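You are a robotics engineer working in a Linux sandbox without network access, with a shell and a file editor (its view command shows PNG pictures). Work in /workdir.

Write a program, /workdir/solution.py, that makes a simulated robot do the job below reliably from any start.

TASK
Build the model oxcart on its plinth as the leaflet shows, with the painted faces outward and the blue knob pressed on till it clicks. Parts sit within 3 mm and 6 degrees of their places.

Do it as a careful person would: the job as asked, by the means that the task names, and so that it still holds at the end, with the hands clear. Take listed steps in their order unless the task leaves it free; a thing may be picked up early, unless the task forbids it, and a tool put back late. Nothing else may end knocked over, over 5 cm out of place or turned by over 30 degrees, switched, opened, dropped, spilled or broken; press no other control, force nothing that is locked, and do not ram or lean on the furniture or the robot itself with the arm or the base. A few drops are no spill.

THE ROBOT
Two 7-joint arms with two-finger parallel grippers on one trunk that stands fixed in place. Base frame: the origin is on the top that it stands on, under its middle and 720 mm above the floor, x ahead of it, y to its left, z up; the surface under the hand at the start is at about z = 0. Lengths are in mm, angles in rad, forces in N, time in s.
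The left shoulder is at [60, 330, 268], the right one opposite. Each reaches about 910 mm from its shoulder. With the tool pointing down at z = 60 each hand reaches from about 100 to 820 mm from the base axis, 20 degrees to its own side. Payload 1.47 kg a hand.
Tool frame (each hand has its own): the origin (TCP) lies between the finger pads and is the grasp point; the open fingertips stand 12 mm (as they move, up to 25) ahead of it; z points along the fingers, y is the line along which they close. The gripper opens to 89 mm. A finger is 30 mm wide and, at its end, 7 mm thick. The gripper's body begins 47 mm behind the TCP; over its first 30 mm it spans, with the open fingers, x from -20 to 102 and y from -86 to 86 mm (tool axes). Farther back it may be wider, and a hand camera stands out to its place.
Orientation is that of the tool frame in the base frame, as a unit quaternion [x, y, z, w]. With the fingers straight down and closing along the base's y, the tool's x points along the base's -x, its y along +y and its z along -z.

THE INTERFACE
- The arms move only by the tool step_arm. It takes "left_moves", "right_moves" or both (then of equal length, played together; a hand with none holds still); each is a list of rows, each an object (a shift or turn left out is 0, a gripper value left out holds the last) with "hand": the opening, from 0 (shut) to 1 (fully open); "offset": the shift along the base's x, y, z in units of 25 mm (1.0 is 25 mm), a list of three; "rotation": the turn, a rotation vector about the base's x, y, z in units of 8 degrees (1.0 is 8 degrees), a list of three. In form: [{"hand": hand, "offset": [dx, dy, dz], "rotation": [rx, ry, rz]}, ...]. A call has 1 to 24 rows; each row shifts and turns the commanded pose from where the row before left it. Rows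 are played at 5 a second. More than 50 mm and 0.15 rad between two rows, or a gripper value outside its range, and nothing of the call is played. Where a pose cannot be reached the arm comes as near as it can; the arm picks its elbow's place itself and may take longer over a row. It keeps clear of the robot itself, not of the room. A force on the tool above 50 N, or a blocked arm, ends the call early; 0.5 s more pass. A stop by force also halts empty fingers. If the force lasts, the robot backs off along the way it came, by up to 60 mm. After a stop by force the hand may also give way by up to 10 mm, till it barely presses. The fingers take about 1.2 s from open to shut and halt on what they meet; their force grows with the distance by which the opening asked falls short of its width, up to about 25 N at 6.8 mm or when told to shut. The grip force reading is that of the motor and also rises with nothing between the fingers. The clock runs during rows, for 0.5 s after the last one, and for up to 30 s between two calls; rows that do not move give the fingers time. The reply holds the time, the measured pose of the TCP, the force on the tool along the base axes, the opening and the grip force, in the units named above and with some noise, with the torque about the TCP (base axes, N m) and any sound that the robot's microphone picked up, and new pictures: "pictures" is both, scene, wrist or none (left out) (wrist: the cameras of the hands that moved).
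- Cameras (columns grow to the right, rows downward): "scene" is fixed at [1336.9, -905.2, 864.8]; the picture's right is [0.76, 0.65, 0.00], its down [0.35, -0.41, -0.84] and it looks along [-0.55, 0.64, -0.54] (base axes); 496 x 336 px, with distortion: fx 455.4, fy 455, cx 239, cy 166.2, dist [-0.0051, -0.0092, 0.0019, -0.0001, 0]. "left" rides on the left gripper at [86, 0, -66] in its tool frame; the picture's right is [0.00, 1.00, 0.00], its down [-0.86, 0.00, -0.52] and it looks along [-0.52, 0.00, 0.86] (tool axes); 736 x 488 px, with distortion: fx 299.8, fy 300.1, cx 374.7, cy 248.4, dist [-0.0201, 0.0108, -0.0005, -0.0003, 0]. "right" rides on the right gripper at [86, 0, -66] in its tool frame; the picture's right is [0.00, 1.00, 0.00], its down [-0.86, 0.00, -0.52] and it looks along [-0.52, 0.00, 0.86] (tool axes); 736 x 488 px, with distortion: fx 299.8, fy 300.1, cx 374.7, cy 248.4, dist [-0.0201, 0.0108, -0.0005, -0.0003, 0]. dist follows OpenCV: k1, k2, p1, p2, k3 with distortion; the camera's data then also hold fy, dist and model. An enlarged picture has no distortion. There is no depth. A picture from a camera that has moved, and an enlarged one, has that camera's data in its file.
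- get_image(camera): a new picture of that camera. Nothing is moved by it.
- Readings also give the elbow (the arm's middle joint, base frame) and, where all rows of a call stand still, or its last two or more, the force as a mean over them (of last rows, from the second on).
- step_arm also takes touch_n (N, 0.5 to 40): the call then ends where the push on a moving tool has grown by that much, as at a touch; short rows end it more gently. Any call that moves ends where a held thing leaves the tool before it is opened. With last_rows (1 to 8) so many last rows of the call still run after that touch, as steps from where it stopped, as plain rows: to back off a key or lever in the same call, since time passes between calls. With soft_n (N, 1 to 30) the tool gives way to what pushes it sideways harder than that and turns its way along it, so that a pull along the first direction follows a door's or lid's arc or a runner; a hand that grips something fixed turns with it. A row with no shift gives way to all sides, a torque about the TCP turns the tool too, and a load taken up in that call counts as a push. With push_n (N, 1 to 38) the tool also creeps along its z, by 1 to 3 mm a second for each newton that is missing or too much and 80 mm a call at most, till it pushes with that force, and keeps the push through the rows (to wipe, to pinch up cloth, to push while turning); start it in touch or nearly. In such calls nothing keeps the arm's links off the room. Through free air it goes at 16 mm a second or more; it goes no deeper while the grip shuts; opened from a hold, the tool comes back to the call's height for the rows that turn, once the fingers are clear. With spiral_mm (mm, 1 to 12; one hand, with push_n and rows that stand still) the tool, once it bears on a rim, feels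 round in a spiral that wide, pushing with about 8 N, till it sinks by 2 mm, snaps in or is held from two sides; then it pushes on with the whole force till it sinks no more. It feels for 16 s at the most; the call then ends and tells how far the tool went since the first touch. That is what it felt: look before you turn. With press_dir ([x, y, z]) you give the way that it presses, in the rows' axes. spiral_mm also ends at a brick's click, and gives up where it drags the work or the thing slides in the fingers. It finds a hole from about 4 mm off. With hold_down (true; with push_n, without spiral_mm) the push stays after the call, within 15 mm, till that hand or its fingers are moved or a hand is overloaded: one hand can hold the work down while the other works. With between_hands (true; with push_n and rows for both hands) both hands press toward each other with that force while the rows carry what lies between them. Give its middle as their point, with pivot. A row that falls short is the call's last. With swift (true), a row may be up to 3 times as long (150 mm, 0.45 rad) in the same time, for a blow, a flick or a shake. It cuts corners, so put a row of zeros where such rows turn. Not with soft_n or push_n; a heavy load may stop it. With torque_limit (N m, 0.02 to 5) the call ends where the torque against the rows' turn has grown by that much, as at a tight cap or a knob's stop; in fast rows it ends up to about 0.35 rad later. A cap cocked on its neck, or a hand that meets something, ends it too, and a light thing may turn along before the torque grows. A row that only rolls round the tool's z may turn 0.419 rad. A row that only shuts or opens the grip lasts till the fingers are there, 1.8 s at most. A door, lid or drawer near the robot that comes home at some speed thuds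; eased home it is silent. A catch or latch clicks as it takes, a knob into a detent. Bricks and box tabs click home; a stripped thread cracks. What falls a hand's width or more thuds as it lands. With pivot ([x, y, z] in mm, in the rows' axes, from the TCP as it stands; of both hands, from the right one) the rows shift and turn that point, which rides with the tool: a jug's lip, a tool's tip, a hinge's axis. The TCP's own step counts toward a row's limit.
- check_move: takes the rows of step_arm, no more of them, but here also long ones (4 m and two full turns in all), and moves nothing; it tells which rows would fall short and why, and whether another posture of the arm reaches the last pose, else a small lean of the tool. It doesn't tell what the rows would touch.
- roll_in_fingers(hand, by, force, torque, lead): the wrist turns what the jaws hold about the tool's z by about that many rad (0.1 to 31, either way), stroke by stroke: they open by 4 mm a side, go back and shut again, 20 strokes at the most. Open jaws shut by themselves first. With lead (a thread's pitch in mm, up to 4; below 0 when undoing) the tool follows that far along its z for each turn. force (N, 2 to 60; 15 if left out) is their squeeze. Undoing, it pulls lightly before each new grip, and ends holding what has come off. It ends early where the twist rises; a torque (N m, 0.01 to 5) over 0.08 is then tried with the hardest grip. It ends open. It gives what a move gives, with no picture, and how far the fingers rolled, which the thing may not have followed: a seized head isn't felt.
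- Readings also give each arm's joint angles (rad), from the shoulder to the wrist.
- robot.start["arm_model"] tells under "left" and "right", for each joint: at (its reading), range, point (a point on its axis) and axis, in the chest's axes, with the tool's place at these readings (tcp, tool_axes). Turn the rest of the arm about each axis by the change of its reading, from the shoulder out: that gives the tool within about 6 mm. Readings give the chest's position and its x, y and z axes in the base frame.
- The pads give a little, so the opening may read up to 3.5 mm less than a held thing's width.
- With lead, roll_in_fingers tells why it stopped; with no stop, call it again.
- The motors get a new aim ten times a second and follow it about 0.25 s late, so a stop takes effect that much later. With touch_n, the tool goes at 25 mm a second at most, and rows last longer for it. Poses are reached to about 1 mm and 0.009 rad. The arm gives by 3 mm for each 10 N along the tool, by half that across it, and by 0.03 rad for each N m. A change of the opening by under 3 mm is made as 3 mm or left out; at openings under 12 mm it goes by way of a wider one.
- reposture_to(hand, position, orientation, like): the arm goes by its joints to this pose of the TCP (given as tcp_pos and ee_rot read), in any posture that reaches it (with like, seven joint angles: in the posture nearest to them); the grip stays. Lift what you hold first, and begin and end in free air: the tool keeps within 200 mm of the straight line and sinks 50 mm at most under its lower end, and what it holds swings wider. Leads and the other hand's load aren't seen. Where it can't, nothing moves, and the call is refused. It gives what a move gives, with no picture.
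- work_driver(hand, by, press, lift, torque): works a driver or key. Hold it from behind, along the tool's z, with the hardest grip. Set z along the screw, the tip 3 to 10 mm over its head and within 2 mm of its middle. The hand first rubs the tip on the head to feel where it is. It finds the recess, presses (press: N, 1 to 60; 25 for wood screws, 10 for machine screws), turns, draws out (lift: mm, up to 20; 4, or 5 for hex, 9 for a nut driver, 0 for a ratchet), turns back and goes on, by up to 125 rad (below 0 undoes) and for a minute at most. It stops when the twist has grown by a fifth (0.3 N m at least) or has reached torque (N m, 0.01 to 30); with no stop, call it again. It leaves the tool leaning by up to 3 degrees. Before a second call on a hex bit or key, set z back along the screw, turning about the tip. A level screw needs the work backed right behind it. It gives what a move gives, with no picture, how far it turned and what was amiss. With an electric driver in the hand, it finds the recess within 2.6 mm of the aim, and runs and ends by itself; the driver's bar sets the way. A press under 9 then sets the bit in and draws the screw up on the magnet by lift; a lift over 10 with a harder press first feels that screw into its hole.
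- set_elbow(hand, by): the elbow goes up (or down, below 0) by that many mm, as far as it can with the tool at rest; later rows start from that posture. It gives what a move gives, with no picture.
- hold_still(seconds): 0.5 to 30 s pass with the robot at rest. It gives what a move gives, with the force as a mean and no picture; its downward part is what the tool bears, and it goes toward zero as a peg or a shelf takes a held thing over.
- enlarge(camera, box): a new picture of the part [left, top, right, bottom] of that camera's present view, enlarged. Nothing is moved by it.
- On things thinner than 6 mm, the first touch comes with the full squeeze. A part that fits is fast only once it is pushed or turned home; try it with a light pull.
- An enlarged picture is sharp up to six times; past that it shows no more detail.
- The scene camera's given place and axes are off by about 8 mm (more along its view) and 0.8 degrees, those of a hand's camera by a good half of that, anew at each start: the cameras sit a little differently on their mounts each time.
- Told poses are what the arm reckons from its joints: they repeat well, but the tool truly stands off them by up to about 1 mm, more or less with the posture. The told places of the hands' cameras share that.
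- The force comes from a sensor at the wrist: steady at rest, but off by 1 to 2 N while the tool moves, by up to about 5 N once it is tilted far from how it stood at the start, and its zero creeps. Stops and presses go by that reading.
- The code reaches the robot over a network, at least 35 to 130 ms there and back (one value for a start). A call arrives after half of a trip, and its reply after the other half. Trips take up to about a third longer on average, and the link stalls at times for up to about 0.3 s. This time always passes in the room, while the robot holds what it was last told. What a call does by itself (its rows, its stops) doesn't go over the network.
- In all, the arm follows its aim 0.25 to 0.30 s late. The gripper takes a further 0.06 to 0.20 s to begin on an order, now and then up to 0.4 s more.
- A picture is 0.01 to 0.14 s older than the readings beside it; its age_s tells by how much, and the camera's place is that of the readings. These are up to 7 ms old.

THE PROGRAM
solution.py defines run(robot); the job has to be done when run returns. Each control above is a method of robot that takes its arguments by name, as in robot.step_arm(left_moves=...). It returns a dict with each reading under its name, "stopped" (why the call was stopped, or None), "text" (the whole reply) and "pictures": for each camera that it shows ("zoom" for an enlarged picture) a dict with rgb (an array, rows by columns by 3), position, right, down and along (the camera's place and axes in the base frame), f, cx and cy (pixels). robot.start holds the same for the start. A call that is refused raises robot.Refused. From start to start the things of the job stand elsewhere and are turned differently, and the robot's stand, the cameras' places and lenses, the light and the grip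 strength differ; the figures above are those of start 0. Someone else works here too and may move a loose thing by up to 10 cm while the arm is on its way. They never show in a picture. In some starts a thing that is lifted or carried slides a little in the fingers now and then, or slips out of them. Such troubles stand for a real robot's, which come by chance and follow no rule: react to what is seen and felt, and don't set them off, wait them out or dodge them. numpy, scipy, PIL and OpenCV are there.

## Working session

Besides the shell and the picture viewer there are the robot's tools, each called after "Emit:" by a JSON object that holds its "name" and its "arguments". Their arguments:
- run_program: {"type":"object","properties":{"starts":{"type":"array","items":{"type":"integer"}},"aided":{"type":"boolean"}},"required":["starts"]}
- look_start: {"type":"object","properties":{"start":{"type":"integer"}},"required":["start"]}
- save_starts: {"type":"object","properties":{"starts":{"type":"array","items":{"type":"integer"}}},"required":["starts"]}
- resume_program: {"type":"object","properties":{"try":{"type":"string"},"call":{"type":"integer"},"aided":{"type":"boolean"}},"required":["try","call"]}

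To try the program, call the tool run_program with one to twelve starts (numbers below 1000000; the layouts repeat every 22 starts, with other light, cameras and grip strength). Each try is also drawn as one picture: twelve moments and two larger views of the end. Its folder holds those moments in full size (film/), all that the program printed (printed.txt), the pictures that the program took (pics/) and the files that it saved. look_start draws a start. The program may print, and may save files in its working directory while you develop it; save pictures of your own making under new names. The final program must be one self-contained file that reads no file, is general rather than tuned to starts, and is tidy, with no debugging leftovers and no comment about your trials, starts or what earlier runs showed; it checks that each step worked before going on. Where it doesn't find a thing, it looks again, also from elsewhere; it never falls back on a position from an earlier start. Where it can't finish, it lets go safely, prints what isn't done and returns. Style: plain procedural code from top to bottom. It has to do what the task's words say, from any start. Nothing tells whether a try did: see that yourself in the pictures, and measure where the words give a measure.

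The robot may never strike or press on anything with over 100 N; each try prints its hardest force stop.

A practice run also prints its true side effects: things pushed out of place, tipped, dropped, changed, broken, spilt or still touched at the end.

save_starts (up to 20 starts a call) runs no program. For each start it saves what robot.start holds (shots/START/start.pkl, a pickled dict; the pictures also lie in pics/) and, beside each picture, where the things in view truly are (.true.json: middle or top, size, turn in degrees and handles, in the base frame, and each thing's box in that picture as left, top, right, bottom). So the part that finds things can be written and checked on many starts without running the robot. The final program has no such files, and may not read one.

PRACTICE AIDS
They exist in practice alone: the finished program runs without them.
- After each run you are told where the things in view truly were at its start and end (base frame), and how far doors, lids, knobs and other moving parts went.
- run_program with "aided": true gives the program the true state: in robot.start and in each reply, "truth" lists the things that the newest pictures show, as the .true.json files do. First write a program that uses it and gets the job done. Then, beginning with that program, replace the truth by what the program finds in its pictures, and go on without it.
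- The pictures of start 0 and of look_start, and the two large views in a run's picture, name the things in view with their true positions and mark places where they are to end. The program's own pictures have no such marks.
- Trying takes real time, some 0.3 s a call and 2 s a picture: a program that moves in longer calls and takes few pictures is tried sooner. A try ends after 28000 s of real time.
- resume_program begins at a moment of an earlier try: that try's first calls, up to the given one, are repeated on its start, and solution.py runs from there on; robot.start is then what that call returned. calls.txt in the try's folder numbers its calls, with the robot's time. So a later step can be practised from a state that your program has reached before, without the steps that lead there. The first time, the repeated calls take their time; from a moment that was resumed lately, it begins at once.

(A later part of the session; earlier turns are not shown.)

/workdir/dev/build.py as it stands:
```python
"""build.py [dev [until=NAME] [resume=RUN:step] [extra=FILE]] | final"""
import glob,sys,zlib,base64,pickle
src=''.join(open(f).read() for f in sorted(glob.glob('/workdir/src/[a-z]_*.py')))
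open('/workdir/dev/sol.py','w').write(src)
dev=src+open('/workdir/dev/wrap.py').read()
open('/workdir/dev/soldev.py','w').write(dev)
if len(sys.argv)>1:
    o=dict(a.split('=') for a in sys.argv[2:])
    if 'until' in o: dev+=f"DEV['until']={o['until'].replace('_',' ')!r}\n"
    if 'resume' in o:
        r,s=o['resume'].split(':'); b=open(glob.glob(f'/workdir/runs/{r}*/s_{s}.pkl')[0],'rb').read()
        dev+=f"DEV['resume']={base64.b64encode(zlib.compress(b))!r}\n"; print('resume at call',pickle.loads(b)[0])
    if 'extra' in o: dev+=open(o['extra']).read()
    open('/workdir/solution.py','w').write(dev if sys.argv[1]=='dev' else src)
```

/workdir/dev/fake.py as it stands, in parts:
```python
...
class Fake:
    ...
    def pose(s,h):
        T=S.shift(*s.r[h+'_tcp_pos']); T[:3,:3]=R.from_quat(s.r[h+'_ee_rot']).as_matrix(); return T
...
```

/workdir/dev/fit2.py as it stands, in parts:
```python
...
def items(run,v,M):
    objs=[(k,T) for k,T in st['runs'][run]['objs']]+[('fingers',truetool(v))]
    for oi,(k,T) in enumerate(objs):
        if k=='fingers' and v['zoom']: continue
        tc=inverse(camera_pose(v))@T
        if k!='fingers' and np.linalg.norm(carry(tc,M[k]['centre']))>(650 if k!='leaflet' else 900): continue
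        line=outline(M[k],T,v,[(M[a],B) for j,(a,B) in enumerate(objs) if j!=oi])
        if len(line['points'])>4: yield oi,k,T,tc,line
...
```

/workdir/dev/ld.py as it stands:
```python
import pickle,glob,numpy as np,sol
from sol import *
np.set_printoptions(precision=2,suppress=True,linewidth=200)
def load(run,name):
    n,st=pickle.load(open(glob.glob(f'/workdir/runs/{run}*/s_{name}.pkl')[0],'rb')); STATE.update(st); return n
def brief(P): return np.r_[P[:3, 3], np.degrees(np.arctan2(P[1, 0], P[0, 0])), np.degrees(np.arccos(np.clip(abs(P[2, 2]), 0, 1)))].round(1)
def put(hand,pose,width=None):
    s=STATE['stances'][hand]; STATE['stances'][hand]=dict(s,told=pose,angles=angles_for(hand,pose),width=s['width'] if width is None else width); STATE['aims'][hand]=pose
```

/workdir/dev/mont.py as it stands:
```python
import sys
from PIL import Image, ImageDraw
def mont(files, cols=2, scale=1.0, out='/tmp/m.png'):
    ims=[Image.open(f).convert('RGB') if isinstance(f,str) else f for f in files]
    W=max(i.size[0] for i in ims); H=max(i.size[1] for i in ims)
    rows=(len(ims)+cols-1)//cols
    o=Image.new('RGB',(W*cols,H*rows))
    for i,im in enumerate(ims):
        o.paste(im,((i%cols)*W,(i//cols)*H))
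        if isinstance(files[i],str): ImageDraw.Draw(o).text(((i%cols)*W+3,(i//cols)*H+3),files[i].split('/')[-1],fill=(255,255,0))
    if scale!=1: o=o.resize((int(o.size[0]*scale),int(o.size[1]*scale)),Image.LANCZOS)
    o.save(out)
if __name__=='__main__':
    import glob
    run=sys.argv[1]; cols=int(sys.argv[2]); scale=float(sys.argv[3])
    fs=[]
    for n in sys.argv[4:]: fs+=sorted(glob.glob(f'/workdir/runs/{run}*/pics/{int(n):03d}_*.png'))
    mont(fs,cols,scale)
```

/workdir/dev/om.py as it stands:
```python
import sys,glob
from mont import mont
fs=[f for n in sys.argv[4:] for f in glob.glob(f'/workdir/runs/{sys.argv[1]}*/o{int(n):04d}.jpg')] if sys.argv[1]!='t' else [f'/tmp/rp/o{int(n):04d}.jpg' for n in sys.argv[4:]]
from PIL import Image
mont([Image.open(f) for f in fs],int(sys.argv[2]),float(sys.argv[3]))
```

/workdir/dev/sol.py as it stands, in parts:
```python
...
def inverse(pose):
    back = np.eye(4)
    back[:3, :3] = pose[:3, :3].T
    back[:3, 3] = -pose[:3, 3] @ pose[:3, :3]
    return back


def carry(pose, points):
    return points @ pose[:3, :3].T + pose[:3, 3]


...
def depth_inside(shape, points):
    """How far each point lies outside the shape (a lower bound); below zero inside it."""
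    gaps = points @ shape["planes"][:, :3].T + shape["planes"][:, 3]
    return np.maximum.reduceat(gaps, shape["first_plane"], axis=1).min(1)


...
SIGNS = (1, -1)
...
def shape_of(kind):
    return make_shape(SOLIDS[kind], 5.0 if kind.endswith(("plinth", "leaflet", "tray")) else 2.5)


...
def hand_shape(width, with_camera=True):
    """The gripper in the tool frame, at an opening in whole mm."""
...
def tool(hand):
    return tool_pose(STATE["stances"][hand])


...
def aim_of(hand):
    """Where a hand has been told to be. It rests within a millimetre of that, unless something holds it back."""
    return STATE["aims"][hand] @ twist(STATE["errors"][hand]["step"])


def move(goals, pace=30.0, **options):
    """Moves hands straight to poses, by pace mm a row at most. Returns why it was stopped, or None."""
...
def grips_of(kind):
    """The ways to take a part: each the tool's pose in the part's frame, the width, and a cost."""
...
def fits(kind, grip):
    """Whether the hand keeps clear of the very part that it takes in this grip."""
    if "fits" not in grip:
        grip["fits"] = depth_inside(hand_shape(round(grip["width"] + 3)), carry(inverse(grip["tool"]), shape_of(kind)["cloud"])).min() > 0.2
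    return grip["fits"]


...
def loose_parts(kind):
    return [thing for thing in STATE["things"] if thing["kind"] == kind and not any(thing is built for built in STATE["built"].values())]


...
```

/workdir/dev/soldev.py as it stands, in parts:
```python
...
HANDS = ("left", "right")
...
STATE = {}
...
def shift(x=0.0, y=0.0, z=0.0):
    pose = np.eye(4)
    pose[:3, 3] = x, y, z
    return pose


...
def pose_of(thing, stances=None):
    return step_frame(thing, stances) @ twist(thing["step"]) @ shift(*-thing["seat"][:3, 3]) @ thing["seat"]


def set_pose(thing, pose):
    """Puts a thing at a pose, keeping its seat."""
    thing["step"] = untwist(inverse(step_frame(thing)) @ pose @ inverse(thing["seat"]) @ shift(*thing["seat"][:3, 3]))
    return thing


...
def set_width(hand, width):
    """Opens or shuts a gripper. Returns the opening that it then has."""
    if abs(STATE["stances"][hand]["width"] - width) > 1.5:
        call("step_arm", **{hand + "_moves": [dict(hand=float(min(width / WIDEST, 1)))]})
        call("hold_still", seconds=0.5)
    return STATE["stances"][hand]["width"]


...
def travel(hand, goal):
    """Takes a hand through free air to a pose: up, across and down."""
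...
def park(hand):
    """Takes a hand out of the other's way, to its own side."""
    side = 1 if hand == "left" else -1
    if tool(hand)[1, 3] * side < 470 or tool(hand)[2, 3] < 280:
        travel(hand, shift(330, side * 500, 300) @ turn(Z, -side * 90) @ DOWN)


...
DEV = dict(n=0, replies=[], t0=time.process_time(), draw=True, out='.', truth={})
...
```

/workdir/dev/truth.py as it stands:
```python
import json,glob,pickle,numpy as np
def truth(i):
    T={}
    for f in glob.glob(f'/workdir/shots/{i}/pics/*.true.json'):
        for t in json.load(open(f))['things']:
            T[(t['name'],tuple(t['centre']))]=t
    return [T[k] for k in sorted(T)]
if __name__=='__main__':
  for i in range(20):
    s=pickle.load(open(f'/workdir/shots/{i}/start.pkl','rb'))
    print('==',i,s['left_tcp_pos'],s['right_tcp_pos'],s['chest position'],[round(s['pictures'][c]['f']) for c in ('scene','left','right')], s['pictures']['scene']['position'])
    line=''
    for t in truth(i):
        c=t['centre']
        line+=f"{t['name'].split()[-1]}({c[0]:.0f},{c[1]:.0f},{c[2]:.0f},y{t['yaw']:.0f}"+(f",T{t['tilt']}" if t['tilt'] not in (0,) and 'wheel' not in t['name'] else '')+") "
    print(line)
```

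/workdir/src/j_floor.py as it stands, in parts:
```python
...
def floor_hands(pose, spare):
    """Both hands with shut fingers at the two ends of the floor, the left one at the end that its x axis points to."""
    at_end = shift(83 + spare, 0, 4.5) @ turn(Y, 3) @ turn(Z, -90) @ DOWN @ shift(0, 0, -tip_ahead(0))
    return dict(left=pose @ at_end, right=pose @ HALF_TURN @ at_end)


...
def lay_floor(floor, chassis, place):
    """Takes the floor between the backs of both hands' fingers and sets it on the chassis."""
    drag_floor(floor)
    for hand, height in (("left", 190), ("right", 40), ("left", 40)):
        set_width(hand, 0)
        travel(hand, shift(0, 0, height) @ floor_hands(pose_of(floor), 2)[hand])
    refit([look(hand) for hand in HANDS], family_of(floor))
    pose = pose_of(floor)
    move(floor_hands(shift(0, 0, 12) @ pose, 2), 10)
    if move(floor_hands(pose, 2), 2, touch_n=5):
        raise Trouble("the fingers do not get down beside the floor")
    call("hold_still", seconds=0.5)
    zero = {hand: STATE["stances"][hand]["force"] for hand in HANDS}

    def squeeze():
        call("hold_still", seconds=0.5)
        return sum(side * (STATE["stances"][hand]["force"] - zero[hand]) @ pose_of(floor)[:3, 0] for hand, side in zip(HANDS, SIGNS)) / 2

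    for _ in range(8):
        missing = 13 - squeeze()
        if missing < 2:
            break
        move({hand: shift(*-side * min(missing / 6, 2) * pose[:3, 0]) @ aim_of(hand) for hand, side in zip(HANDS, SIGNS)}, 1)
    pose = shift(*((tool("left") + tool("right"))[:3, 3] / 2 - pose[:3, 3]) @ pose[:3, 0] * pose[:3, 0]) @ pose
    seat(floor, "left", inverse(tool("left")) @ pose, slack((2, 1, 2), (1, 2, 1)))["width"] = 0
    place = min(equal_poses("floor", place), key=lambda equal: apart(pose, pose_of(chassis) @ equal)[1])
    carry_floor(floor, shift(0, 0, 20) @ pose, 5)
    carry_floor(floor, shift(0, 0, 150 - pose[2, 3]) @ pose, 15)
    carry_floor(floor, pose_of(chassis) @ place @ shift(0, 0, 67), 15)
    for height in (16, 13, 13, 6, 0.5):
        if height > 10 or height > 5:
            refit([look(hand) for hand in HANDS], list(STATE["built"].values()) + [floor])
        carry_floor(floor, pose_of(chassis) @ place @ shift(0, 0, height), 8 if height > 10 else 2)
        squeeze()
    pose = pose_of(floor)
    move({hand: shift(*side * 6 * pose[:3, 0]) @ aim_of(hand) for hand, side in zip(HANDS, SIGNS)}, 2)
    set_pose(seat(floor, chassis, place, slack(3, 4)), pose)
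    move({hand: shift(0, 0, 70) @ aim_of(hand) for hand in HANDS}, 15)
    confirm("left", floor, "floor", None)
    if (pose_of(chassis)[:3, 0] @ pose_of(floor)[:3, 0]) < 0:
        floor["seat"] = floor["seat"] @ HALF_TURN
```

```bash
cd /workdir; python - <<'E'
p='src/j_floor.py'; s=open(p).read()
s=s.replace('''    for hand, height in (("left", 190), ("right", 40), ("left", 40)):
        set_width(hand, 0)
        travel(hand, shift(0, 0, height) @ floor_hands(pose_of(floor), 2)[hand])
''','''    park("left")
    for hand in ("right", "left"):
        set_width(hand, 0)
        travel(hand, shift(0, 0, 40) @ floor_hands(pose_of(floor), 2)[hand])
''')
open(p,'w').write(s)
E
cd dev; python build.py; cat > ld2.py <<'E'
import pickle,glob,numpy as np,fake
import soldev as S
from soldev import *
S.DEV['out']='/tmp'; S.DEV['draw']=False
def load(run,name):
    n,st=pickle.load(open(glob.glob(f'/workdir/runs/{run}*/s_{name}.pkl')[0],'rb')); STATE.update(st)
    r=fake.Fake(0); STATE['robot']=r
    for h in HANDS:
        s=STATE['stances'][h]; r.r[h+'_tcp_pos']=list(s['told'][:3,3]); r.r[h+'_ee_rot']=list(Rotation.from_matrix(s['told'][:3,:3]).as_quat()); r.r[h+'_joint angles']=list(s['angles']); r.r[h+'_width']=s['width']
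    r.r['stopped']=None
    return n
def kind(k): return [t for t in STATE['things'] if t['kind']==k]
E
cat > /tmp/a.py <<'E'
from ld2 import *
for dx,dy in ((0,0),(0,20),(-20,-50),(-10,20)):
    load('016','t262'); floor=kind('floor')[0]; set_pose(floor,shift(dx,dy,0)@pose_of(floor))
    try:
        park("left")
        for hand in ("right", "left"):
            set_width(hand, 0)
            travel(hand, shift(0, 0, 40) @ floor_hands(pose_of(floor), 2)[hand])
        print('ok')
    except Trouble as t: print(t)
E
./py /tmp/a.py
```

```text
ok
ok
ok
ok
```

```bash
cd /workdir/dev;  python build.py dev resume=013:floor until=front_gate
```

```text
resume at call 244
```

Emit:
{"name": "resume_program", "arguments": {"try": "013_start0", "call": 244}}

```text
start 0: the program ran to its end; ended at 573 s after 104 calls; force stops 1, the hardest at 67 N; side effects: cart bed is still touched; picture: runs/017_start0/film.png
truly, at the start (base frame, mm): dark plinth middle [472.0, -18.0, 37.0], turned 88.0 degrees; red chassis middle [488.0, -289.0, 40.0], turned 92.0 degrees; painted wheel middle [513.0, -373.0, 63.0], turned -178.0 degrees; brass linchpin middle [664.0, -118.0, 21.0], turned -145.0 degrees; painted wheel middle [507.0, -202.0, 63.0], turned 2.0 degrees; brass linchpin middle [678.0, -12.0, 21.0], turned -22.0 degrees; cart floor middle [447.0, 161.0, 21.0], turned 90.0 degrees; painted cart side middle [450.0, 268.0, 50.0], turned -90.0 degrees; painted cart side middle [450.0, 313.0, 50.0], turned 90.0 degrees; painted end gate middle [414.0, 363.0, 37.0], turned -180.0 degrees; painted end gate middle [514.0, 364.0, 37.0], turned -180.0 degrees; little coffee sack middle [454.0, 473.0, 37.0], turned -59.0 degrees; little coffee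 sack middle [603.0, 411.0, 40.0], turned -154.0 degrees; yellow tie bar middle [561.0, 186.0, 14.0], turned 90.0 degrees; yellow tie bar middle [603.0, 186.0, 14.0], turned 90.0 degrees; green yoke middle [648.0, 186.0, 20.0], turned 90.0 degrees
truly, at the end (base frame, mm): dark plinth middle [472.0, -18.0, 37.0], turned 88.0 degrees; red chassis middle [510.0, -22.0, 85.0], turned 87.0 degrees; painted wheel middle [418.0, -86.0, 72.0], turned 175.0 degrees; brass linchpin middle [418.0, -105.0, 80.0], turned 177.0 degrees; painted wheel middle [425.0, 49.0, 71.0], turned -4.0 degrees; cart floor middle [447.0, -20.0, 96.0], turned 96.0 degrees; painted cart side middle [450.0, 268.0, 50.0], turned -90.0 degrees; painted cart side middle [450.0, 313.0, 50.0], turned 90.0 degrees; painted end gate middle [414.0, 364.0, 37.0], turned -180.0 degrees; painted end gate middle [514.0, 364.0, 37.0], turned -180.0 degrees; little coffee sack middle [454.0, 473.0, 37.0], turned -59.0 degrees; little coffee sack middle [603.0, 411.0, 40.0], turned -154.0 degrees; yellow tie bar middle [561.0, 186.0, 14.0], turned 90.0 degrees; yellow tie bar middle [603.0, 186.0, 14.0], turned 90.0 degrees; green yoke middle [648.0, 186.0, 20.0], turned 90.0 degrees; blue knob middle [483.0, -519.0, 11.0], turned 173.0 degrees
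Not done: the left hand was stopped in row 1 (left hand): the force on the tool passed its limit at 67 N (the readings are from after the stop); the commanded pose is now the measured one
built 5 calls 348 cpu 11 323:the floor does not sit in its place 348:the left hand was stopped in row 1 (left hand): the force on
```

```bash
cd /workdir; cut -c1-200 runs/017_start0/log.txt | tail -n +21 | grep -v ' hold ' | head -120
```

```text
   264 repo r[383.5 159.4 174.3  90.    2.8] w0.0 F[0.4 0.1 0.1] 
   265 step4 r[382.8 159.6  84.8  90.    2.8] w0.0 F[ 0.7 -0.3 -0.3] 
   266 repo l[555.9 160.6 124.8 -89.8   3.2] w0.0 F[ 0.6  0.8 -0.3] 
   267 step2 l[555.5 160.1  84.3 -89.9   3.2] w0.0 F[ 0.4  0.7 -0.2] 
  fit [269, 271] floor[-0.5 -0.3  0.3 -0.2 -0.  -0.1][  0.97   0.6  887.  ]
   272 step3 l[554.3 159.5  56.4 -89.9   3.2] w0.0 F[ 0.4  0.6 -0.4] r[382.7 159.7  56.9  90.    2.8] w0.0 F[ 0.7 -0.3 -0.2] 
   273 step7 touch_n=5 l[554.6 159.8  44.5 -89.9   3.2] w0.0 F[ 0.5  0.7 -0.3] r[382.3 159.6  45.2  90.    2.8] w0.0 F[0.7 0.  0.3] 
   276 step3 l[553.2 159.9  44.6 -89.9   3.2] w0.0 F[ 0.5  0.7 -0.4] r[383.8 159.7  45.   90.    2.8] w0.0 F[ 0.6 -0.2 -0.2] 
   278 step3 l[551.1 159.7  44.7 -89.8   3. ] w0.0 F[2.3 0.8 0.5] r[386.4 159.4  45.2  90.    2.8] w0.0 F[-0.9  0.   0.3] 
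   280 step2 l[549.7 159.6  44.4 -89.9   3. ] w0.0 F[ 4.4  0.5 -0.7] r[386.  159.6  45.1  90.2   2.5] w0.0 F[-3.3 -0.4  0.6] 
   282 step2 l[549.3 160.1  44.7 -89.9   2.7] w0.0 F[ 7.4  0.6 -0.7] r[386.1 160.1  45.   90.2   2.3] w0.0 F[-6.2 -0.5  1.7] 
   284 step2 l[549.3 160.3  44.9 -89.9   2.6] w0.0 F[ 8.5  0.7 -0.9] r[385.9 160.1  45.   90.2   2.3] w0.0 F[-7.4 -0.5  2. ] 
   286 step1 l[549.1 160.2  45.3 -89.9   2.5] w0.0 F[ 9.8  1.1 -0.6] r[385.9 160.5  45.   90.2   2.2] w0.0 F[-8.6 -1.9  2.5] 
   288 step1 l[549.1 160.2  45.4 -89.9   2.5] w0.0 F[ 9.8  1.1 -0.7] r[385.9 160.5  45.   90.2   2.2] w0.0 F[-9.2 -1.3  2.5] 
   290 step1 l[548.8 160.5  46.4 -89.9   2.4] w0.0 F[10.7  1.  -0.7] r[385.7 161.2  45.   90.3   2.1] w0.0 F[-10.3  -2.    3. ] 
   291 step4 l[548.3 160.3  66.1 -89.9   2.4] w0.0 F[10.5  1.  -0.6] r[385.5 160.4  62.6  90.3   2. ] w0.0 F[-9.6 -0.7 -1. ] 
   292 step8 l[548.6 160.4 180.1 -89.9   2.5] w0.0 F[11.5  1.  -0.8] r[385.8 160.8 177.   90.3   2. ] w0.0 F[-10.7  -0.6  -1.1] 
   293 step13 l[506.4 -18.7 180.1 -91.7   2.6] w0.0 F[13.2 -0.2 -0.7] r[343.5 -13.8 176.9  88.    2.3] w0.0 F[-12.    0.7  -0.9] 
  fit [295, 297] plinth[-0.7 -0.7 -0.  -0.1 -0.1  0. ][  0.94   0.61 278.  ] floor[ 0.1  0.6 -0.3  0.  -1.7  0.4][  0.97   0.6  603.  ]
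   298 step7 l[504.1 -20.3 129.1 -92.3   3.6] w0.0 F[12.8 -0.5 -0.6] r[341.4 -13.9 128.2  87.3   0.5] w0.0 F[-11.9   1.3  -0.5] 
  fit [301, 303] plinth[ 0.2  0.1 -0.  -0.  -0.2 -0. ][  0.89   0.56 197.  ] floor[ 0.  -0.   0.   0.2 -0.1  0.1][  0.96   0.49 553.  ]
   304 step1 l[503.9 -20.5 123.6 -92.9   3.9] w0.0 F[13.  -0.4 -0.8] r[341.  -12.3 125.3  86.8   0.4] w0.0 F[-12.3   0.8  -0.3] 
  fit [307, 309] plinth[-0.1  0.1 -0.   0.  -0.   0. ][  0.91   0.58 191.  ] floor[-0.3  0.   0.3 -0.1  0.4 -0. ][  0.97   0.48 532.  ]
   310 step1 l[504.  -20.7 124.9 -92.9   3.6] w0.0 F[12.7 -0.6 -0.9] r[341.3 -13.1 124.8  87.3   0.7] w0.0 F[-11.6   1.2  -0.8] 
  fit [313, 315] plinth[-0.  0.  0. -0.  0.  0.][  0.92   0.58 196.  ] floor[ 0.1 -0.3 -0.2  0.1 -0.3  0.3][  0.97   0.47 535.  ]
   316 step4 l[503.9 -20.5 117.6 -92.8   3.8] w0.0 F[12.6 -0.2 -0.7] r[341.3 -12.2 117.6  87.1   0.7] w0.0 F[-11.8   0.9  -0.5] 
   318 step3 l[503.3 -21.3 113.1 -93.    3.8] w0.0 F[12.5 -0.4 -0.5] r[340.9 -12.4 111.5  87.    0.8] w0.0 F[-11.8   0.6  -0.4] 
   320 step4 l[504.2 -22.6 111.4 -93.4   4.3] w0.0 F[3.4 1.6 0.9] r[340.2 -12.6 114.6  86.6   1.4] w0.0 F[-1.6  0.9 -0.8] 
   321 step5 l[503.  -22.6 179.5 -93.4   4.4] w0.0 F[ 3.6  0.6 -0.8] r[339.3 -12.5 184.1  86.6   1.4] w0.0 F[-2.7  0.  -0.5] 
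  fit [323] plinth[ 0.1  0.1  0.   0.1  0.2 -0.2][  0.92   0.6  131.  ] floor[ 0.6  0.2 -1.2  0.8  0.4  0.3][  0.13   0.46 413.  ]
 TROUBLE 323 the floor does not sit in its place
 confirm floor [0. 0. 0. 0. 0. 0.]
   324 repo l[331.  499.8 299.8 -90.1   0. ] w0.0 F[0.1 0.6 0.1] 
   325 step1 r[340.7 -12.4 184.4  86.5   1.6] w88.8 F[ 0.5  0.1 -0.3] 
   327 step4 r[423.1  32.7 193.   89.9  15. ] w88.8 F[ 0.7 -0.2 -0.3] 
   330 repo r[464.5 -41.2 192.5 -30.3  15.2] w88.8 F[ 0.7 -0.3 -0.3] 
   333 repo r[ 379.5  -41.5  193.  -150.1   15. ] w88.8 F[ 0.2 -0.3 -0.1] 
 search floor 3 0.09[509. -71.   8.  87.   1.] 0.08[512. -72.   8. -94.   1.] 0.07[ 525.  -76.    8. -104.    6.] cpu 7
   336 step5 r[465.5 -70.1 177.6 179.8  15.1] w88.8 F[ 0.3 -0.5 -0.6] 
   339 repo r[530.3 -33.4 178.   60.   14.9] w88.8 F[ 0.6 -0.6 -0.3] 
   342 repo r[ 530.8 -108.2  178.   -60.    14.8] w88.8 F[ 0.5 -0.3 -0.2] 
 search floor 3 0.27[442. -14.  68.   6.  11.] 0.25[448. -13.  56.   6.  22.] 0.22[ 450.  -12.   52. -176.   24.] cpu 11
   345 repo r[ 329.7 -500.5  300.3   90.2    0.4] w88.8 F[ 0.6 -0.5 -0.5] 
   346 repo l[479.5 -15.8 174.4 -89.7   0.4] w0.0 F[ 0.2  0.9 -0.3] 
   347 step3 l[488.1 -19.6 120.5 -89.7   1.5] w0.0 F[ 1.4  1.5 33.8] 
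   348 step1 l[487.7 -19.3 120.9 -89.8   1.7] w0.0 F[-0.7  1.5  3.1] stopped in row 1 (left hand): the force on the tool passed its limit at 67 
 TROUBLE 348 the left hand was stopped in row 1 (left hand): the force on the tool passed its limit at 67 N (the readings are from after the stop); the commanded pose is now the measured one
```

```bash
cd /workdir; python - <<'E'
p='src/j_floor.py'; s=open(p).read()
s=s.replace('''    move({hand: shift(*side * 6 * pose[:3, 0]) @ aim_of(hand) for hand, side in zip(HANDS, SIGNS)}, 2)
''','''    move({hand: shift(*side * 7 * pose[:3, 0]) @ tool(hand) for hand, side in zip(HANDS, SIGNS)}, 2)
''')
s=s.replace("min(missing / 6, 2)","min(missing / 3.5, 2.5)")
open(p,'w').write(s)
E
cd dev;  python build.py dev resume=013:floor until=front_gate
```

```text
resume at call 244
```

Emit:
{"name": "resume_program", "arguments": {"try": "013_start0", "call": 244}}

```text
start 0: the program ran to its end; ended at 643 s after 154 calls; force stops 0; side effects: none; picture: runs/018_start0/film.png
truly, at the start (base frame, mm): dark plinth middle [472.0, -18.0, 37.0], turned 88.0 degrees; red chassis middle [488.0, -289.0, 40.0], turned 92.0 degrees; painted wheel middle [513.0, -373.0, 63.0], turned -178.0 degrees; brass linchpin middle [664.0, -118.0, 21.0], turned -145.0 degrees; painted wheel middle [507.0, -202.0, 63.0], turned 2.0 degrees; brass linchpin middle [678.0, -12.0, 21.0], turned -22.0 degrees; cart floor middle [447.0, 161.0, 21.0], turned 90.0 degrees; painted cart side middle [450.0, 268.0, 50.0], turned -90.0 degrees; painted cart side middle [450.0, 313.0, 50.0], turned 90.0 degrees; painted end gate middle [414.0, 363.0, 37.0], turned -180.0 degrees; painted end gate middle [514.0, 364.0, 37.0], turned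 -180.0 degrees; little coffee sack middle [454.0, 473.0, 37.0], turned -59.0 degrees; little coffee sack middle [603.0, 411.0, 40.0], turned -154.0 degrees; yellow tie bar middle [561.0, 186.0, 14.0], turned 90.0 degrees; yellow tie bar middle [603.0, 186.0, 14.0], turned 90.0 degrees; green yoke middle [648.0, 186.0, 20.0], turned 90.0 degrees
truly, at the end (base frame, mm): dark plinth middle [472.0, -18.0, 37.0], turned 88.0 degrees; red chassis middle [510.0, -21.0, 85.0], turned 88.0 degrees; painted wheel middle [419.0, -83.0, 71.0], turned 178.0 degrees; brass linchpin middle [419.0, -105.0, 81.0], turned 178.0 degrees; painted wheel middle [424.0, 49.0, 71.0], turned -2.0 degrees; cart floor middle [422.0, -18.0, 88.0], turned 88.0 degrees; painted cart side middle [424.0, 24.0, 123.0], turned 88.0 degrees; painted cart side middle [421.0, -60.0, 123.0], turned -93.0 degrees; painted end gate middle [414.0, 364.0, 37.0], turned -180.0 degrees; painted end gate middle [514.0, 364.0, 37.0], turned -180.0 degrees; little coffee sack middle [454.0, 473.0, 37.0], turned -59.0 degrees; little coffee sack middle [603.0, 411.0, 40.0], turned -154.0 degrees; yellow tie bar middle [561.0, 186.0, 14.0], turned 90.0 degrees; yellow tie bar middle [603.0, 186.0, 14.0], turned 90.0 degrees; green yoke middle [648.0, 186.0, 20.0], turned 90.0 degrees; blue knob middle [483.0, -519.0, 11.0], turned 173.0 degrees
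built 8 calls 398 cpu 18
```

```bash
cd /workdir; cut -c1-170 runs/018_start0/log.txt | awk '$1>305 || $1+0==0' | tail -n +8| grep -v ' hold ' | head -90
```

```text
  fit [306, 308] plinth[-0.1 -0.3  0.  -0.  -0.  -0.1][  0.93   0.57 195.  ] floor[-0.2 -0.1 -0.5 -0.  -0.3  0. ][  0.98   0.51 529.  ]
   309 step1 l[503.2 -20.7 125.3 -93.2   4.1] w0.0 F[14.1 -1.2 -0.5] r[340.8 -12.7 124.3  86.6   0.2] w0.0 F[-13.4   1.5  -0.8] 
  fit [312, 314] plinth[ 0.2  0.1 -0.   0.   0.   0.1][  0.92   0.56 191.  ] floor[ 0.3 -0.  -0.1  0.  -0.2 -0.1][  0.98   0.5  526.  ]
   315 step4 l[503.8 -21.5 118.8 -93.2   4.1] w0.0 F[14.1 -1.  -0.5] r[341.2 -13.  118.2  86.6   0.2] w0.0 F[-13.3   1.8  -0.5] 
   317 step4 l[503.8 -20.4 112.3 -92.7   4.1] w0.0 F[13.7 -0.5  0.1] r[341.6 -13.1 112.4  87.1   0.3] w0.0 F[-13.3   1.3   0.3] 
   319 step8 l[511.5 -21.1 112.8 -92.9   4.3] w0.0 F[ 0.   0.8 -0.5] r[334.4 -14.2 112.   87.    0. ] w0.0 F[ 0.3 -0.5 -0.1] 
   320 step5 l[511.  -21.2 183.  -92.9   4.3] w0.0 F[ 0.1  0.7 -0.5] r[334.3 -14.3 182.7  87.5   0.3] w0.0 F[ 0.5 -0.2 -0.1] 
  fit [322] plinth[-0.   0.1  0.  -0.   0.2  0. ][  0.94   0.59 132.  ] floor[ 0.4 -0.4  0.4  0.3  0.5 -0.3][  0.94   0.46 445.  ]
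 confirm floor [ 0.13 -0.4   0.27  0.49 -0.13 -0.23]
== left side call 322 cpu 6
 take left [ 449.6  266.3   19.7 -179.8    0.2] tool [449.7 266.4  83.4   0.2   0.2] cost 1.06 open 25.6 cpu 10
   323 repo r[ 330.  -500.6  300.4   89.8    0.1] w0.0 F[ 0.6  0.  -0.1] 
   324 step1 l[511.4 -20.9 182.6 -92.5   4. ] w60.4 F[ 0.2  0.8 -0.4] 
   326 repo l[449.9 266.9 138.8   0.3   0.3] w60.4 F[ 0.2  0.5 -0.1] 
  fit [328] body_tray[-0.5  0.2 -0.1 -0.  -0.1 -0. ][  0.9    0.73 317.  ] side[ 0.2 -0.  -0.2 -0.2  0.2  0.1][  0.96   0.59 326.  ] gate[-0.5  0.2  0.   0.3  0.4  0.5][ 
   329 step1 l[450.2 266.4 138.9   0.2   0.3] w25.1 F[ 0.2  0.6 -0.1] 
   331 step3 l[449.5 265.7 113.4   0.2   0.2] w25.1 F[0.1 0.8 0. ] 
   332 step10 touch_n=6 l[449.4 265.9  83.5   0.2   0.2] w25.1 F[ 0.2  0.7 -0.3] 
   333 step1 l[449.4 265.9  83.4   0.2   0.2] w6.9 F[ 0.2  0.7 -0.2] 
   335 step7 l[449.1 266.4 123.6   0.2   0.2] w6.9 F[ 0.   0.8 -0.5] 
   336 step4 l[448.6 266.6 223.2   0.2   0.2] w6.9 F[ 0.2  0.9 -0.5] 
   337 repo l[423.7  26.7 223.  177.5   0.4] w6.9 F[ 0.4  1.  -0.6] 
   338 step2 l[423.9  26.5 188.5 177.6   0.4] w6.9 F[ 0.1  0.9 -0.6] 
   339 step1 r[ 330.3 -500.   300.    89.8    0.2] w88.8 F[ 0.6 -0.1 -0.2] 
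   341 repo r[ 501.  -107.7  303.4  -60.1   35.2] w88.8 F[ 0.1 -0.5  0.3] 
  fit [343, 345] plinth[ 0.3 -0.5  0.   0.1 -0.1 -0.2][  0.91   0.53 128.  ] side[-0.5 -0.   1.2 -0.4 -0.1 -0.1][  0.97   0.77 613.  ]
   346 step3 l[423.8  26.5 169.9 177.6   0.4] w6.9 F[ 0.4  0.9 -0.4] 
  fit [348, 350] plinth[-0.2  0.   0.   0.   0.1  0.1][ 0.93  0.58 96.  ] side[ 0.   0.  -0.3 -0.  -0.   0. ][  0.96   0.76 631.  ]
   351 step1 l[423.8  26.6 168.6 177.6   0.4] w6.9 F[ 0.3  0.9 -0.6] 
  before [  0.3   0.1 -12.6   0.1   0.    0. ]
   352 step9 touch_n=4 l[424.4  26.1 156.2 177.6   0.4] w6.9 F[0.4 1.  1.4] 
  after [-0.2 -0.4 -0.2  0.1  0.   0. ] left 0.2
   354 step1 l[424.5  26.2 155.3 177.6   0.4] w26.1 F[0.4 0.8 0.3] 
   356 step6 l[424.3  25.6 210.4 177.6   0.2] w26.1 F[ 0.3  0.8 -0.2] 
   357 step1 l[424.3  25.6 210.2 177.6   0.3] w60.1 F[ 0.4  0.9 -0.2] 
  fit [360, 362] plinth[-0.   0.1 -0.   0.   0.1  0. ][  0.88   0.59 148.  ] side[ 0.1  0.   0.2 -0.  -0.   0. ][  0.96   0.78 744.  ]
 confirm left side [ 0.23 -0.45  0.24 -0.17  0.01 -0.06]
== right side call 362 cpu 13
 take left [449.3 315.9  19.6   0.3   0.2] tool [449.2 315.8  83.4   0.3   0.2] cost 1.28 open 25.6 cpu 15
   363 repo r[ 330.  -499.7  300.1   90.2    0.3] w88.8 F[ 0.3 -0.2 -0.3] 
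   364 repo l[449.1 316.3 138.7   0.3   0.1] w60.1 F[0.4 0.5 0.1] 
  fit [366] body_tray[-0.4 -0.2  0.2  0.1  0.  -0.1][  0.9    0.77 354.  ] side[-0.4  0.2  0.5  0.1  0.2  0. ][  0.97   0.68 310.  ] gate[-0.4 -0.1  0.4 -0.   0.  -0.2][ 
   367 step1 l[449.3 316.  138.6   0.3   0.1] w26.1 F[0.4 0.5 0.1] 
   369 step3 l[449.5 315.6 114.    0.3   0. ] w26.1 F[0.3 0.6 0.1] 
   370 step11 touch_n=6 l[449.5 315.9  84.6   0.3   0. ] w26.1 F[0.3 0.9 0. ] 
   371 step1 l[449.5 315.9  84.6   0.3   0.1] w6.9 F[0.3 0.9 0. ] 
   373 step7 l[449.3 316.  124.5   0.2   0.1] w6.9 F[ 0.4  0.7 -0.5] 
   374 step6 l[449.4 315.7 275.    0.3   0.1] w6.9 F[ 0.3  1.1 -0.5] 
   375 repo l[419.6 -62.1 273.9 177.5   0.3] w6.9 F[ 0.4  1.  -0.5] 
   376 step3 l[419.2 -62.1 189.4 177.5   0.2] w6.9 F[ 0.4  0.7 -0.2] 
   377 repo r[ 553.7 -137.   302.4  -30.    34.9] w88.8 F[ 0.4 -0.3  0. ] 
  fit [379, 381] plinth[ 0.   0.3 -0.   0.  -0.  -0.1][  0.9    0.63 135.  ] side[ 0.6 -0.2  0.3  0.   0.1  0.1][  0.89   0.57 476.  ]
   382 step3 l[420.4 -61.7 170.1 177.5   0.1] w6.9 F[ 0.4  0.8 -0.1] 
  fit [384, 386] plinth[ 0.  -0.1  0.  -0.  -0.   0. ][  0.84   0.55 132.  ] side[ 0.4  0.1 -0.1  0.1 -0.2 -0. ][  0.91   0.62 456.  ]
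   387 step1 l[420.4 -61.7 170.4 177.5   0.2] w6.9 F[ 0.3  0.8 -0.1] 
  before [ -0.3   0.4 -13.1   0.2   0.    0.1]
   388 step9 touch_n=4 l[420.9 -62.1 157.8 177.5   0.1] w6.9 F[-0.1  1.4  2.6] 
  after [-0.8  0.  -0.5  0.2  0.1  0.1] left 0.5
   390 step1 l[420.5 -61.8 156.2 177.5   0.1] w26.1 F[0.3 1.  1.2] 
   392 step6 l[420.4 -61.5 212.  177.5   0.1] w26.1 F[0.4 0.7 0.1] 
   393 step1 l[420.6 -61.6 211.5 177.5   0.1] w60.1 F[0.3 0.8 0.1] 
  fit [396, 398] plinth[ 0.2  0.2  0.  -0.   0.   0.1][  0.87   0.66 153.  ] side[-0.3  0.   0.2  0.1  0.2 -0.1][  0.95   0.63 549.  ]
 confirm right side [ 0.42 -0.31  0.58 -0.27 -0.06 -0.31]
```

```bash
cd /workdir/dev; tail -3 ../runs/018_start0/calls.txt | cut -c1-150; python build.py dev resume=018:end
```

```text
396 641.5 s get_image
397 642.7 s hold_still
398 642.8 s enlarge
resume at call 398
```

Emit:
{"name": "resume_program", "arguments": {"try": "018_start0", "call": 398}}

```text
start 0: the program ran to its end; ended at 767 s after 77 calls; force stops 0; side effects: none; picture: runs/019_start0/film.png
truly, at the start (base frame, mm): dark plinth middle [472.0, -18.0, 37.0], turned 88.0 degrees; red chassis middle [488.0, -289.0, 40.0], turned 92.0 degrees; painted wheel middle [513.0, -373.0, 63.0], turned -178.0 degrees; brass linchpin middle [664.0, -118.0, 21.0], turned -145.0 degrees; painted wheel middle [507.0, -202.0, 63.0], turned 2.0 degrees; brass linchpin middle [678.0, -12.0, 21.0], turned -22.0 degrees; cart floor middle [447.0, 161.0, 21.0], turned 90.0 degrees; painted cart side middle [450.0, 268.0, 50.0], turned -90.0 degrees; painted cart side middle [450.0, 313.0, 50.0], turned 90.0 degrees; painted end gate middle [414.0, 363.0, 37.0], turned -180.0 degrees; painted end gate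 middle [514.0, 364.0, 37.0], turned -180.0 degrees; little coffee sack middle [454.0, 473.0, 37.0], turned -59.0 degrees; little coffee sack middle [603.0, 411.0, 40.0], turned -154.0 degrees; yellow tie bar middle [561.0, 186.0, 14.0], turned 90.0 degrees; yellow tie bar middle [603.0, 186.0, 14.0], turned 90.0 degrees; green yoke middle [648.0, 186.0, 20.0], turned 90.0 degrees
truly, at the end (base frame, mm): dark plinth middle [472.0, -18.0, 37.0], turned 88.0 degrees; red chassis middle [510.0, -21.0, 85.0], turned 88.0 degrees; painted wheel middle [419.0, -83.0, 71.0], turned 178.0 degrees; brass linchpin middle [419.0, -105.0, 80.0], turned 178.0 degrees; painted wheel middle [424.0, 49.0, 71.0], turned -2.0 degrees; cart floor middle [422.0, -18.0, 88.0], turned 88.0 degrees; painted cart side middle [450.0, 268.0, 50.0], turned -90.0 degrees; painted cart side middle [421.0, -60.0, 123.0], turned -92.0 degrees; painted end gate middle [360.0, -15.0, 122.0], turned 88.0 degrees; painted end gate middle [484.0, -19.0, 122.0], turned 88.0 degrees; little coffee sack middle [454.0, 473.0, 37.0], turned -59.0 degrees; little coffee sack middle [603.0, 411.0, 40.0], turned -154.0 degrees; yellow tie bar middle [561.0, 186.0, 14.0], turned 90.0 degrees; yellow tie bar middle [603.0, 186.0, 14.0], turned 90.0 degrees; green yoke middle [648.0, 186.0, 20.0], turned 90.0 degrees; blue knob middle [483.0, -519.0, 11.0], turned 173.0 degrees
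Not done: there is no grip on the sack
built 10 calls 475 cpu 57 414:there is no clear way for the right hand 452:there is no clear way for the right hand 452:there is no clear way for the right hand 475:there is no grip on the sack 475:there is no grip on the sack
```

```bash
cd /workdir; cut -c1-170 runs/019_start0/log.txt | grep -v '^   [0-9]* \(hold\|repo\|step[0-9]* [lr]\)' | grep -v '^  fit' | head -90
```

```text
== front gate call 398 cpu 0
 take left [513.7 364.3   7.6   0.1   0.1] tool [513.8 364.4  68.3   0.1   0.1] cost 0.17 open 24.4 cpu 3
   408 step11 touch_n=6 l[514.1 364.8  67.6   0.2   0.1] w24.1 F[0.2 0.7 0.4] 
 TROUBLE 414 there is no clear way for the right hand
  before [ -0.1  -0.  -59.9   0.    0.2  -0. ]
   426 step24 touch_n=4 l[484.2 -19.2 176.5 -92.3   0.5] w5.9 F[0.3 0.7 0.4] 
   427 step17 touch_n=4 l[484.4 -19.5 152.9 -92.3   0.3] w5.9 F[-0.3  0.9  3.3] 
  after [-0.1 -0.7 -0.3  0.1 -0.  -0. ] left 0.3
 confirm front gate [ 0.5  -0.01 -0.2  -0.18  0.17 -0.32]
== rear gate call 437 cpu 6
 take left [413.3 364.    7.1   0.4   0.3] tool [413.7 363.8  67.7   0.4   0.3] cost 0.16 open 24.4 cpu 7
   446 step10 touch_n=6 l[414.5 363.8  68.4   0.2   0.5] w24.1 F[0.2 0.7 0.6] 
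 TROUBLE 452 there is no clear way for the right hand
 TROUBLE 452 there is no clear way for the right hand
  before [ -0.8  -0.2 -60.5  -0.1   0.1  -0. ]
   464 step24 touch_n=4 l[360.3 -15.  178.1 -92.3   0.7] w5.9 F[0.2 0.6 0.5] 
   465 step17 touch_n=4 l[360.3 -15.5 153.1 -92.3   0.6] w5.9 F[-0.8  1.   3. ] 
  after [ 0.3 -0.2  0.8 -0.   0.  -0. ] left -0.8
 confirm rear gate [ 0.21  0.2   0.19  0.46  0.13 -0.12]
== front sack call 475 cpu 11
 TROUBLE 475 there is no grip on the sack
 TROUBLE 475 there is no grip on the sack
```

```bash
cd /workdir/dev; cat > /tmp/a.py <<'E'
from ld import *
load('019','front_sack')
S=loose_parts('sack'); print([brief(pose_of(s)) for s in S])
for n,t in STATE['built'].items(): print(n,brief(pose_of(t)))
G=grips_of('sack'); print(len(G), sum(fits('sack',g) for g in G))
g=[g for g in G if g['cost']==0][0]; print(g['tool'], fits('sack',g))
print(depth_inside(hand_shape(round(g["width"] + 3)), carry(inverse(g["tool"]), shape_of('sack')["cloud"])).min())
E
./py /tmp/a.py
```

```text
[array([603.4, 403.8,   3.2, 146.9,  11.9]), array([453.3, 473.2,  -0.5, 110. ,   0.5])]
plinth [471.9 -18.3  -0.   -1.7   0.1]
chassis [422.  -17.1  72.   -2.    0.2]
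left wheel [424.3  48.5  71.8  -1.4   0.1]
right wheel [419.7 -82.5  72.  177.9   0.4]
left pin [425.   69.9  60.4 178.1   0.2]
right pin [ 419.  -104.    60.6  118.2    0.4]
floor [422.1 -17.3  83.   -2.    0.2]
left side [423.6  26.9  92.7  -2.    2.4]
right side [420.8 -62.   93.3 178.    0.3]
front gate [484.1 -19.3  93.  -92.2   0.2]
rear gate [360.4 -15.   93.4 -92.1   0.5]
432 216
[[-1.    0.    0.    0.  ]
 [ 0.    1.    0.    0.  ]
 [ 0.    0.   -1.   81.82]
 [ 0.    0.    0.    1.  ]] False
0.17909734608665495
```

```bash
cd /workdir/dev; python - <<'E'
from truth import *
seen=set()
for i in (0,1,2,9):
  for t in truth(i):
    if t['name'] not in seen or 'sack' in t['name']:
        seen.add(t['name']); print({k:v for k,v in t.items() if k not in('box',)})
E
python om.py 019 2 0.9 473 475 435 437
```

```text
{'name': 'brass linchpin', 'centre': [664.0, -118.0, 21.0], 'size': [13.0, 13.0, 41.0], 'yaw': -145.0, 'tilt': 0, 'foot_top_z': [0.0, 41.0]}
{'name': 'cart floor', 'centre': [447.0, 161.0, 21.0], 'size': [104.0, 150.0, 10.0], 'yaw': 90.0, 'tilt': 0, 'foot_top_z': [16.0, 26.0]}
{'name': 'dark plinth', 'centre': [472.0, -18.0, 37.0], 'size': [200.0, 260.0, 73.0], 'yaw': 88.0, 'tilt': 0, 'foot_top_z': [0.0, 73.0]}
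{'name': 'green yoke', 'centre': [648.0, 186.0, 20.0], 'size': [134.0, 16.0, 24.0], 'yaw': 90.0, 'tilt': 0, 'foot_top_z': [8.0, 32.0]}
{'name': 'little coffee sack', 'centre': [454.0, 473.0, 37.0], 'size': [48.0, 48.0, 74.0], 'yaw': -59.0, 'tilt': 0, 'foot_top_z': [0.0, 74.0]}
{'name': 'little coffee sack', 'centre': [603.0, 411.0, 40.0], 'size': [48.0, 48.0, 74.0], 'yaw': -154.0, 'tilt': 13, 'foot_top_z': [-3.0, 84.0]}
{'name': 'painted cart side', 'centre': [450.0, 268.0, 50.0], 'size': [16.0, 144.0, 80.0], 'yaw': -90.0, 'tilt': 0, 'foot_top_z': [11.0, 90.0]}
{'name': 'painted end gate', 'centre': [414.0, 363.0, 37.0], 'size': [78.0, 6.0, 57.0], 'yaw': -180.0, 'tilt': 0, 'foot_top_z': [8.0, 65.0]}
{'name': 'painted wheel', 'centre': [507.0, -202.0, 63.0], 'size': [111.0, 111.0, 24.0], 'yaw': 2.0, 'tilt': 90, 'foot_top_z': [6.0, 121.0]}
{'name': 'red chassis', 'centre': [488.0, -289.0, 40.0], 'size': [198.0, 199.0, 47.0], 'yaw': 92.0, 'tilt': 0, 'foot_top_z': [16.0, 63.0]}
{'name': 'yellow tie bar', 'centre': [561.0, 186.0, 14.0], 'size': [108.0, 16.0, 12.0], 'yaw': 90.0, 'tilt': 0, 'foot_top_z': [8.0, 20.0]}
{'name': 'little coffee sack', 'centre': [257.0, 363.0, 37.0], 'size': [48.0, 48.0, 74.0], 'yaw': 76.0, 'tilt': 0, 'foot_top_z': [0.0, 74.0]}
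{'name': 'little coffee sack', 'centre': [451.0, 398.0, 37.0], 'size': [48.0, 48.0, 74.0], 'yaw': -169.0, 'tilt': 0, 'foot_top_z': [0.0, 74.0]}
{'name': 'little coffee sack', 'centre': [599.0, 432.0, 37.0], 'size': [48.0, 48.0, 74.0], 'yaw': 118.0, 'tilt': 0, 'foot_top_z': [0.0, 74.0]}
{'name': 'little coffee sack', 'centre': [625.0, 75.0, 45.0], 'size': [48.0, 48.0, 74.0], 'yaw': -93.0, 'tilt': 0, 'foot_top_z': [8.0, 82.0]}
{'name': 'little coffee sack', 'centre': [356.0, 410.0, 37.0], 'size': [48.0, 48.0, 74.0], 'yaw': 32.0, 'tilt': 0, 'foot_top_z': [0.0, 74.0]}
{'name': 'little coffee sack', 'centre': [626.0, 399.0, 23.0], 'size': [48.0, 48.0, 74.0], 'yaw': 2.0, 'tilt': 90, 'foot_top_z': [-11.0, 57.0]}
```

View /tmp/m.png

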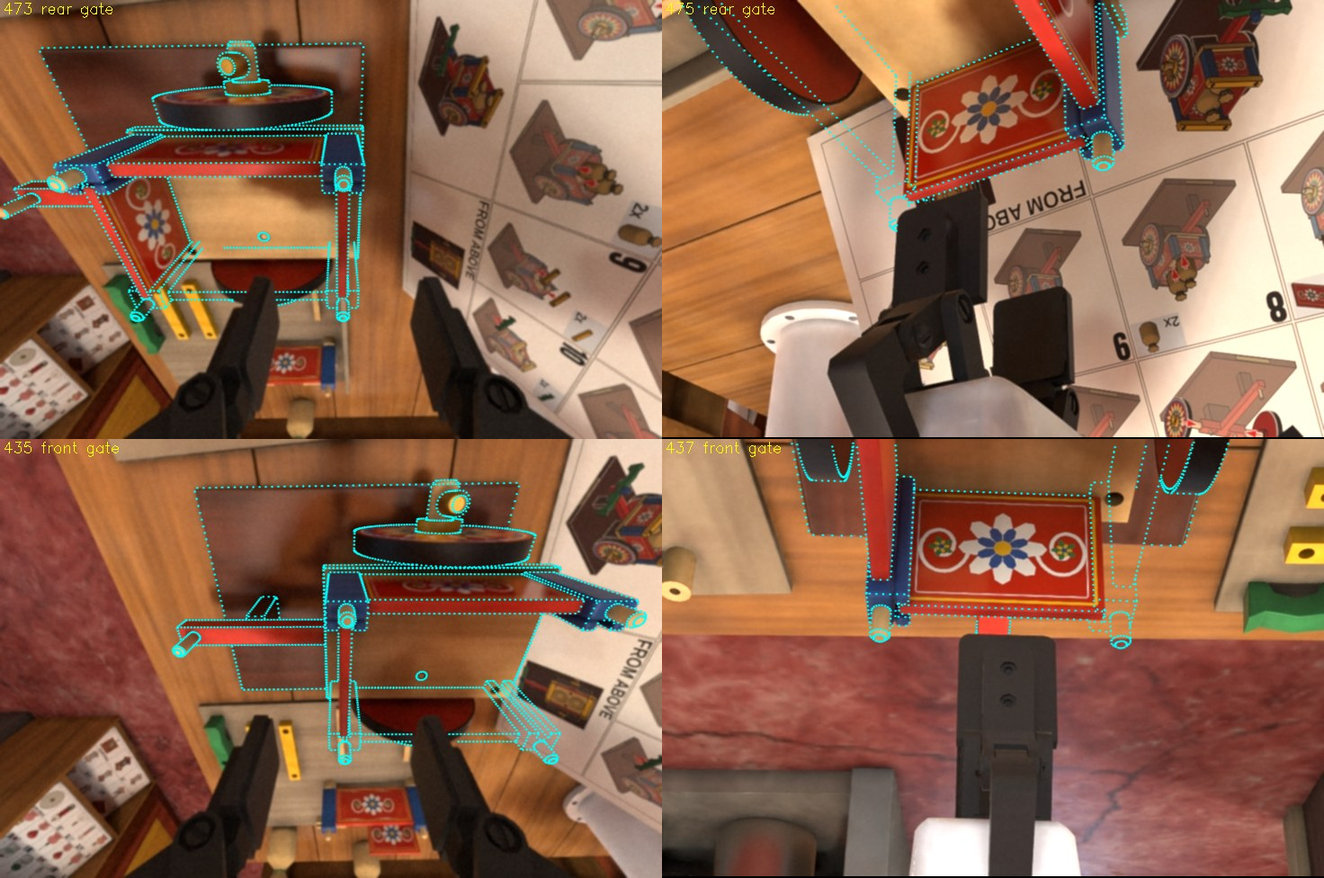

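```bash
cd /workdir; diff <(head -398 runs/018_start0/calls.txt) <(head -398 runs/019_start0/calls.txt) | head -20; sed -n '326,338p' runs/018_start0/calls.txt | cut -c1-160; ls runs/019_start0/film runs/019_start0/pics | head -40
```

```text
335,398c335,398
< 335 550.6 s step_arm
< 336 552.2 s step_arm
< 337 556.1 s reposture_to
< 338 557.2 s step_arm
< 339 559.3 s step_arm
< 340 560.4 s hold_still
< 341 565.1 s reposture_to
< 342 566.2 s hold_still
< 343 566.3 s get_image
< 344 567.4 s hold_still
< 345 567.5 s enlarge
< 346 569.6 s step_arm
< 347 570.7 s hold_still
< 348 570.9 s get_image
< 349 572.0 s hold_still
< 350 572.1 s enlarge
< 351 573.7 s step_arm
< 352 576.2 s step_arm
< 353 577.3 s hold_still
326 537.4 s reposture_to
327 538.5 s hold_still
328 538.6 s get_image
329 540.8 s step_arm
330 541.9 s hold_still
331 543.2 s step_arm
332 545.9 s step_arm
333 547.4 s step_arm
334 548.5 s hold_still
335 550.6 s step_arm
336 552.2 s step_arm
337 556.1 s reposture_to
338 557.2 s step_arm
runs/019_start0/film:
00_420s.png
01_443s.png
02_468s.png
03_495s.png
04_522s.png
05_550s.png
06_612s.png
07_649s.png
08_684s.png
09_720s.png
10_759s.png
11_767s.png

runs/019_start0/pics:
441_zoom.json
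441_zoom.png
448_left.json
448_left.png
461_left.json
461_left.png
463_zoom.json
463_zoom.png
466_left.json
466_left.png
469_zoom.json
469_zoom.png
480_left.json
480_left.png
482_zoom.json
482_zoom.png
487_left.json
487_left.png
501_left.json
501_left.png
503_zoom.json
503_zoom.png
506_left.json
506_left.png
508_zoom.json
```

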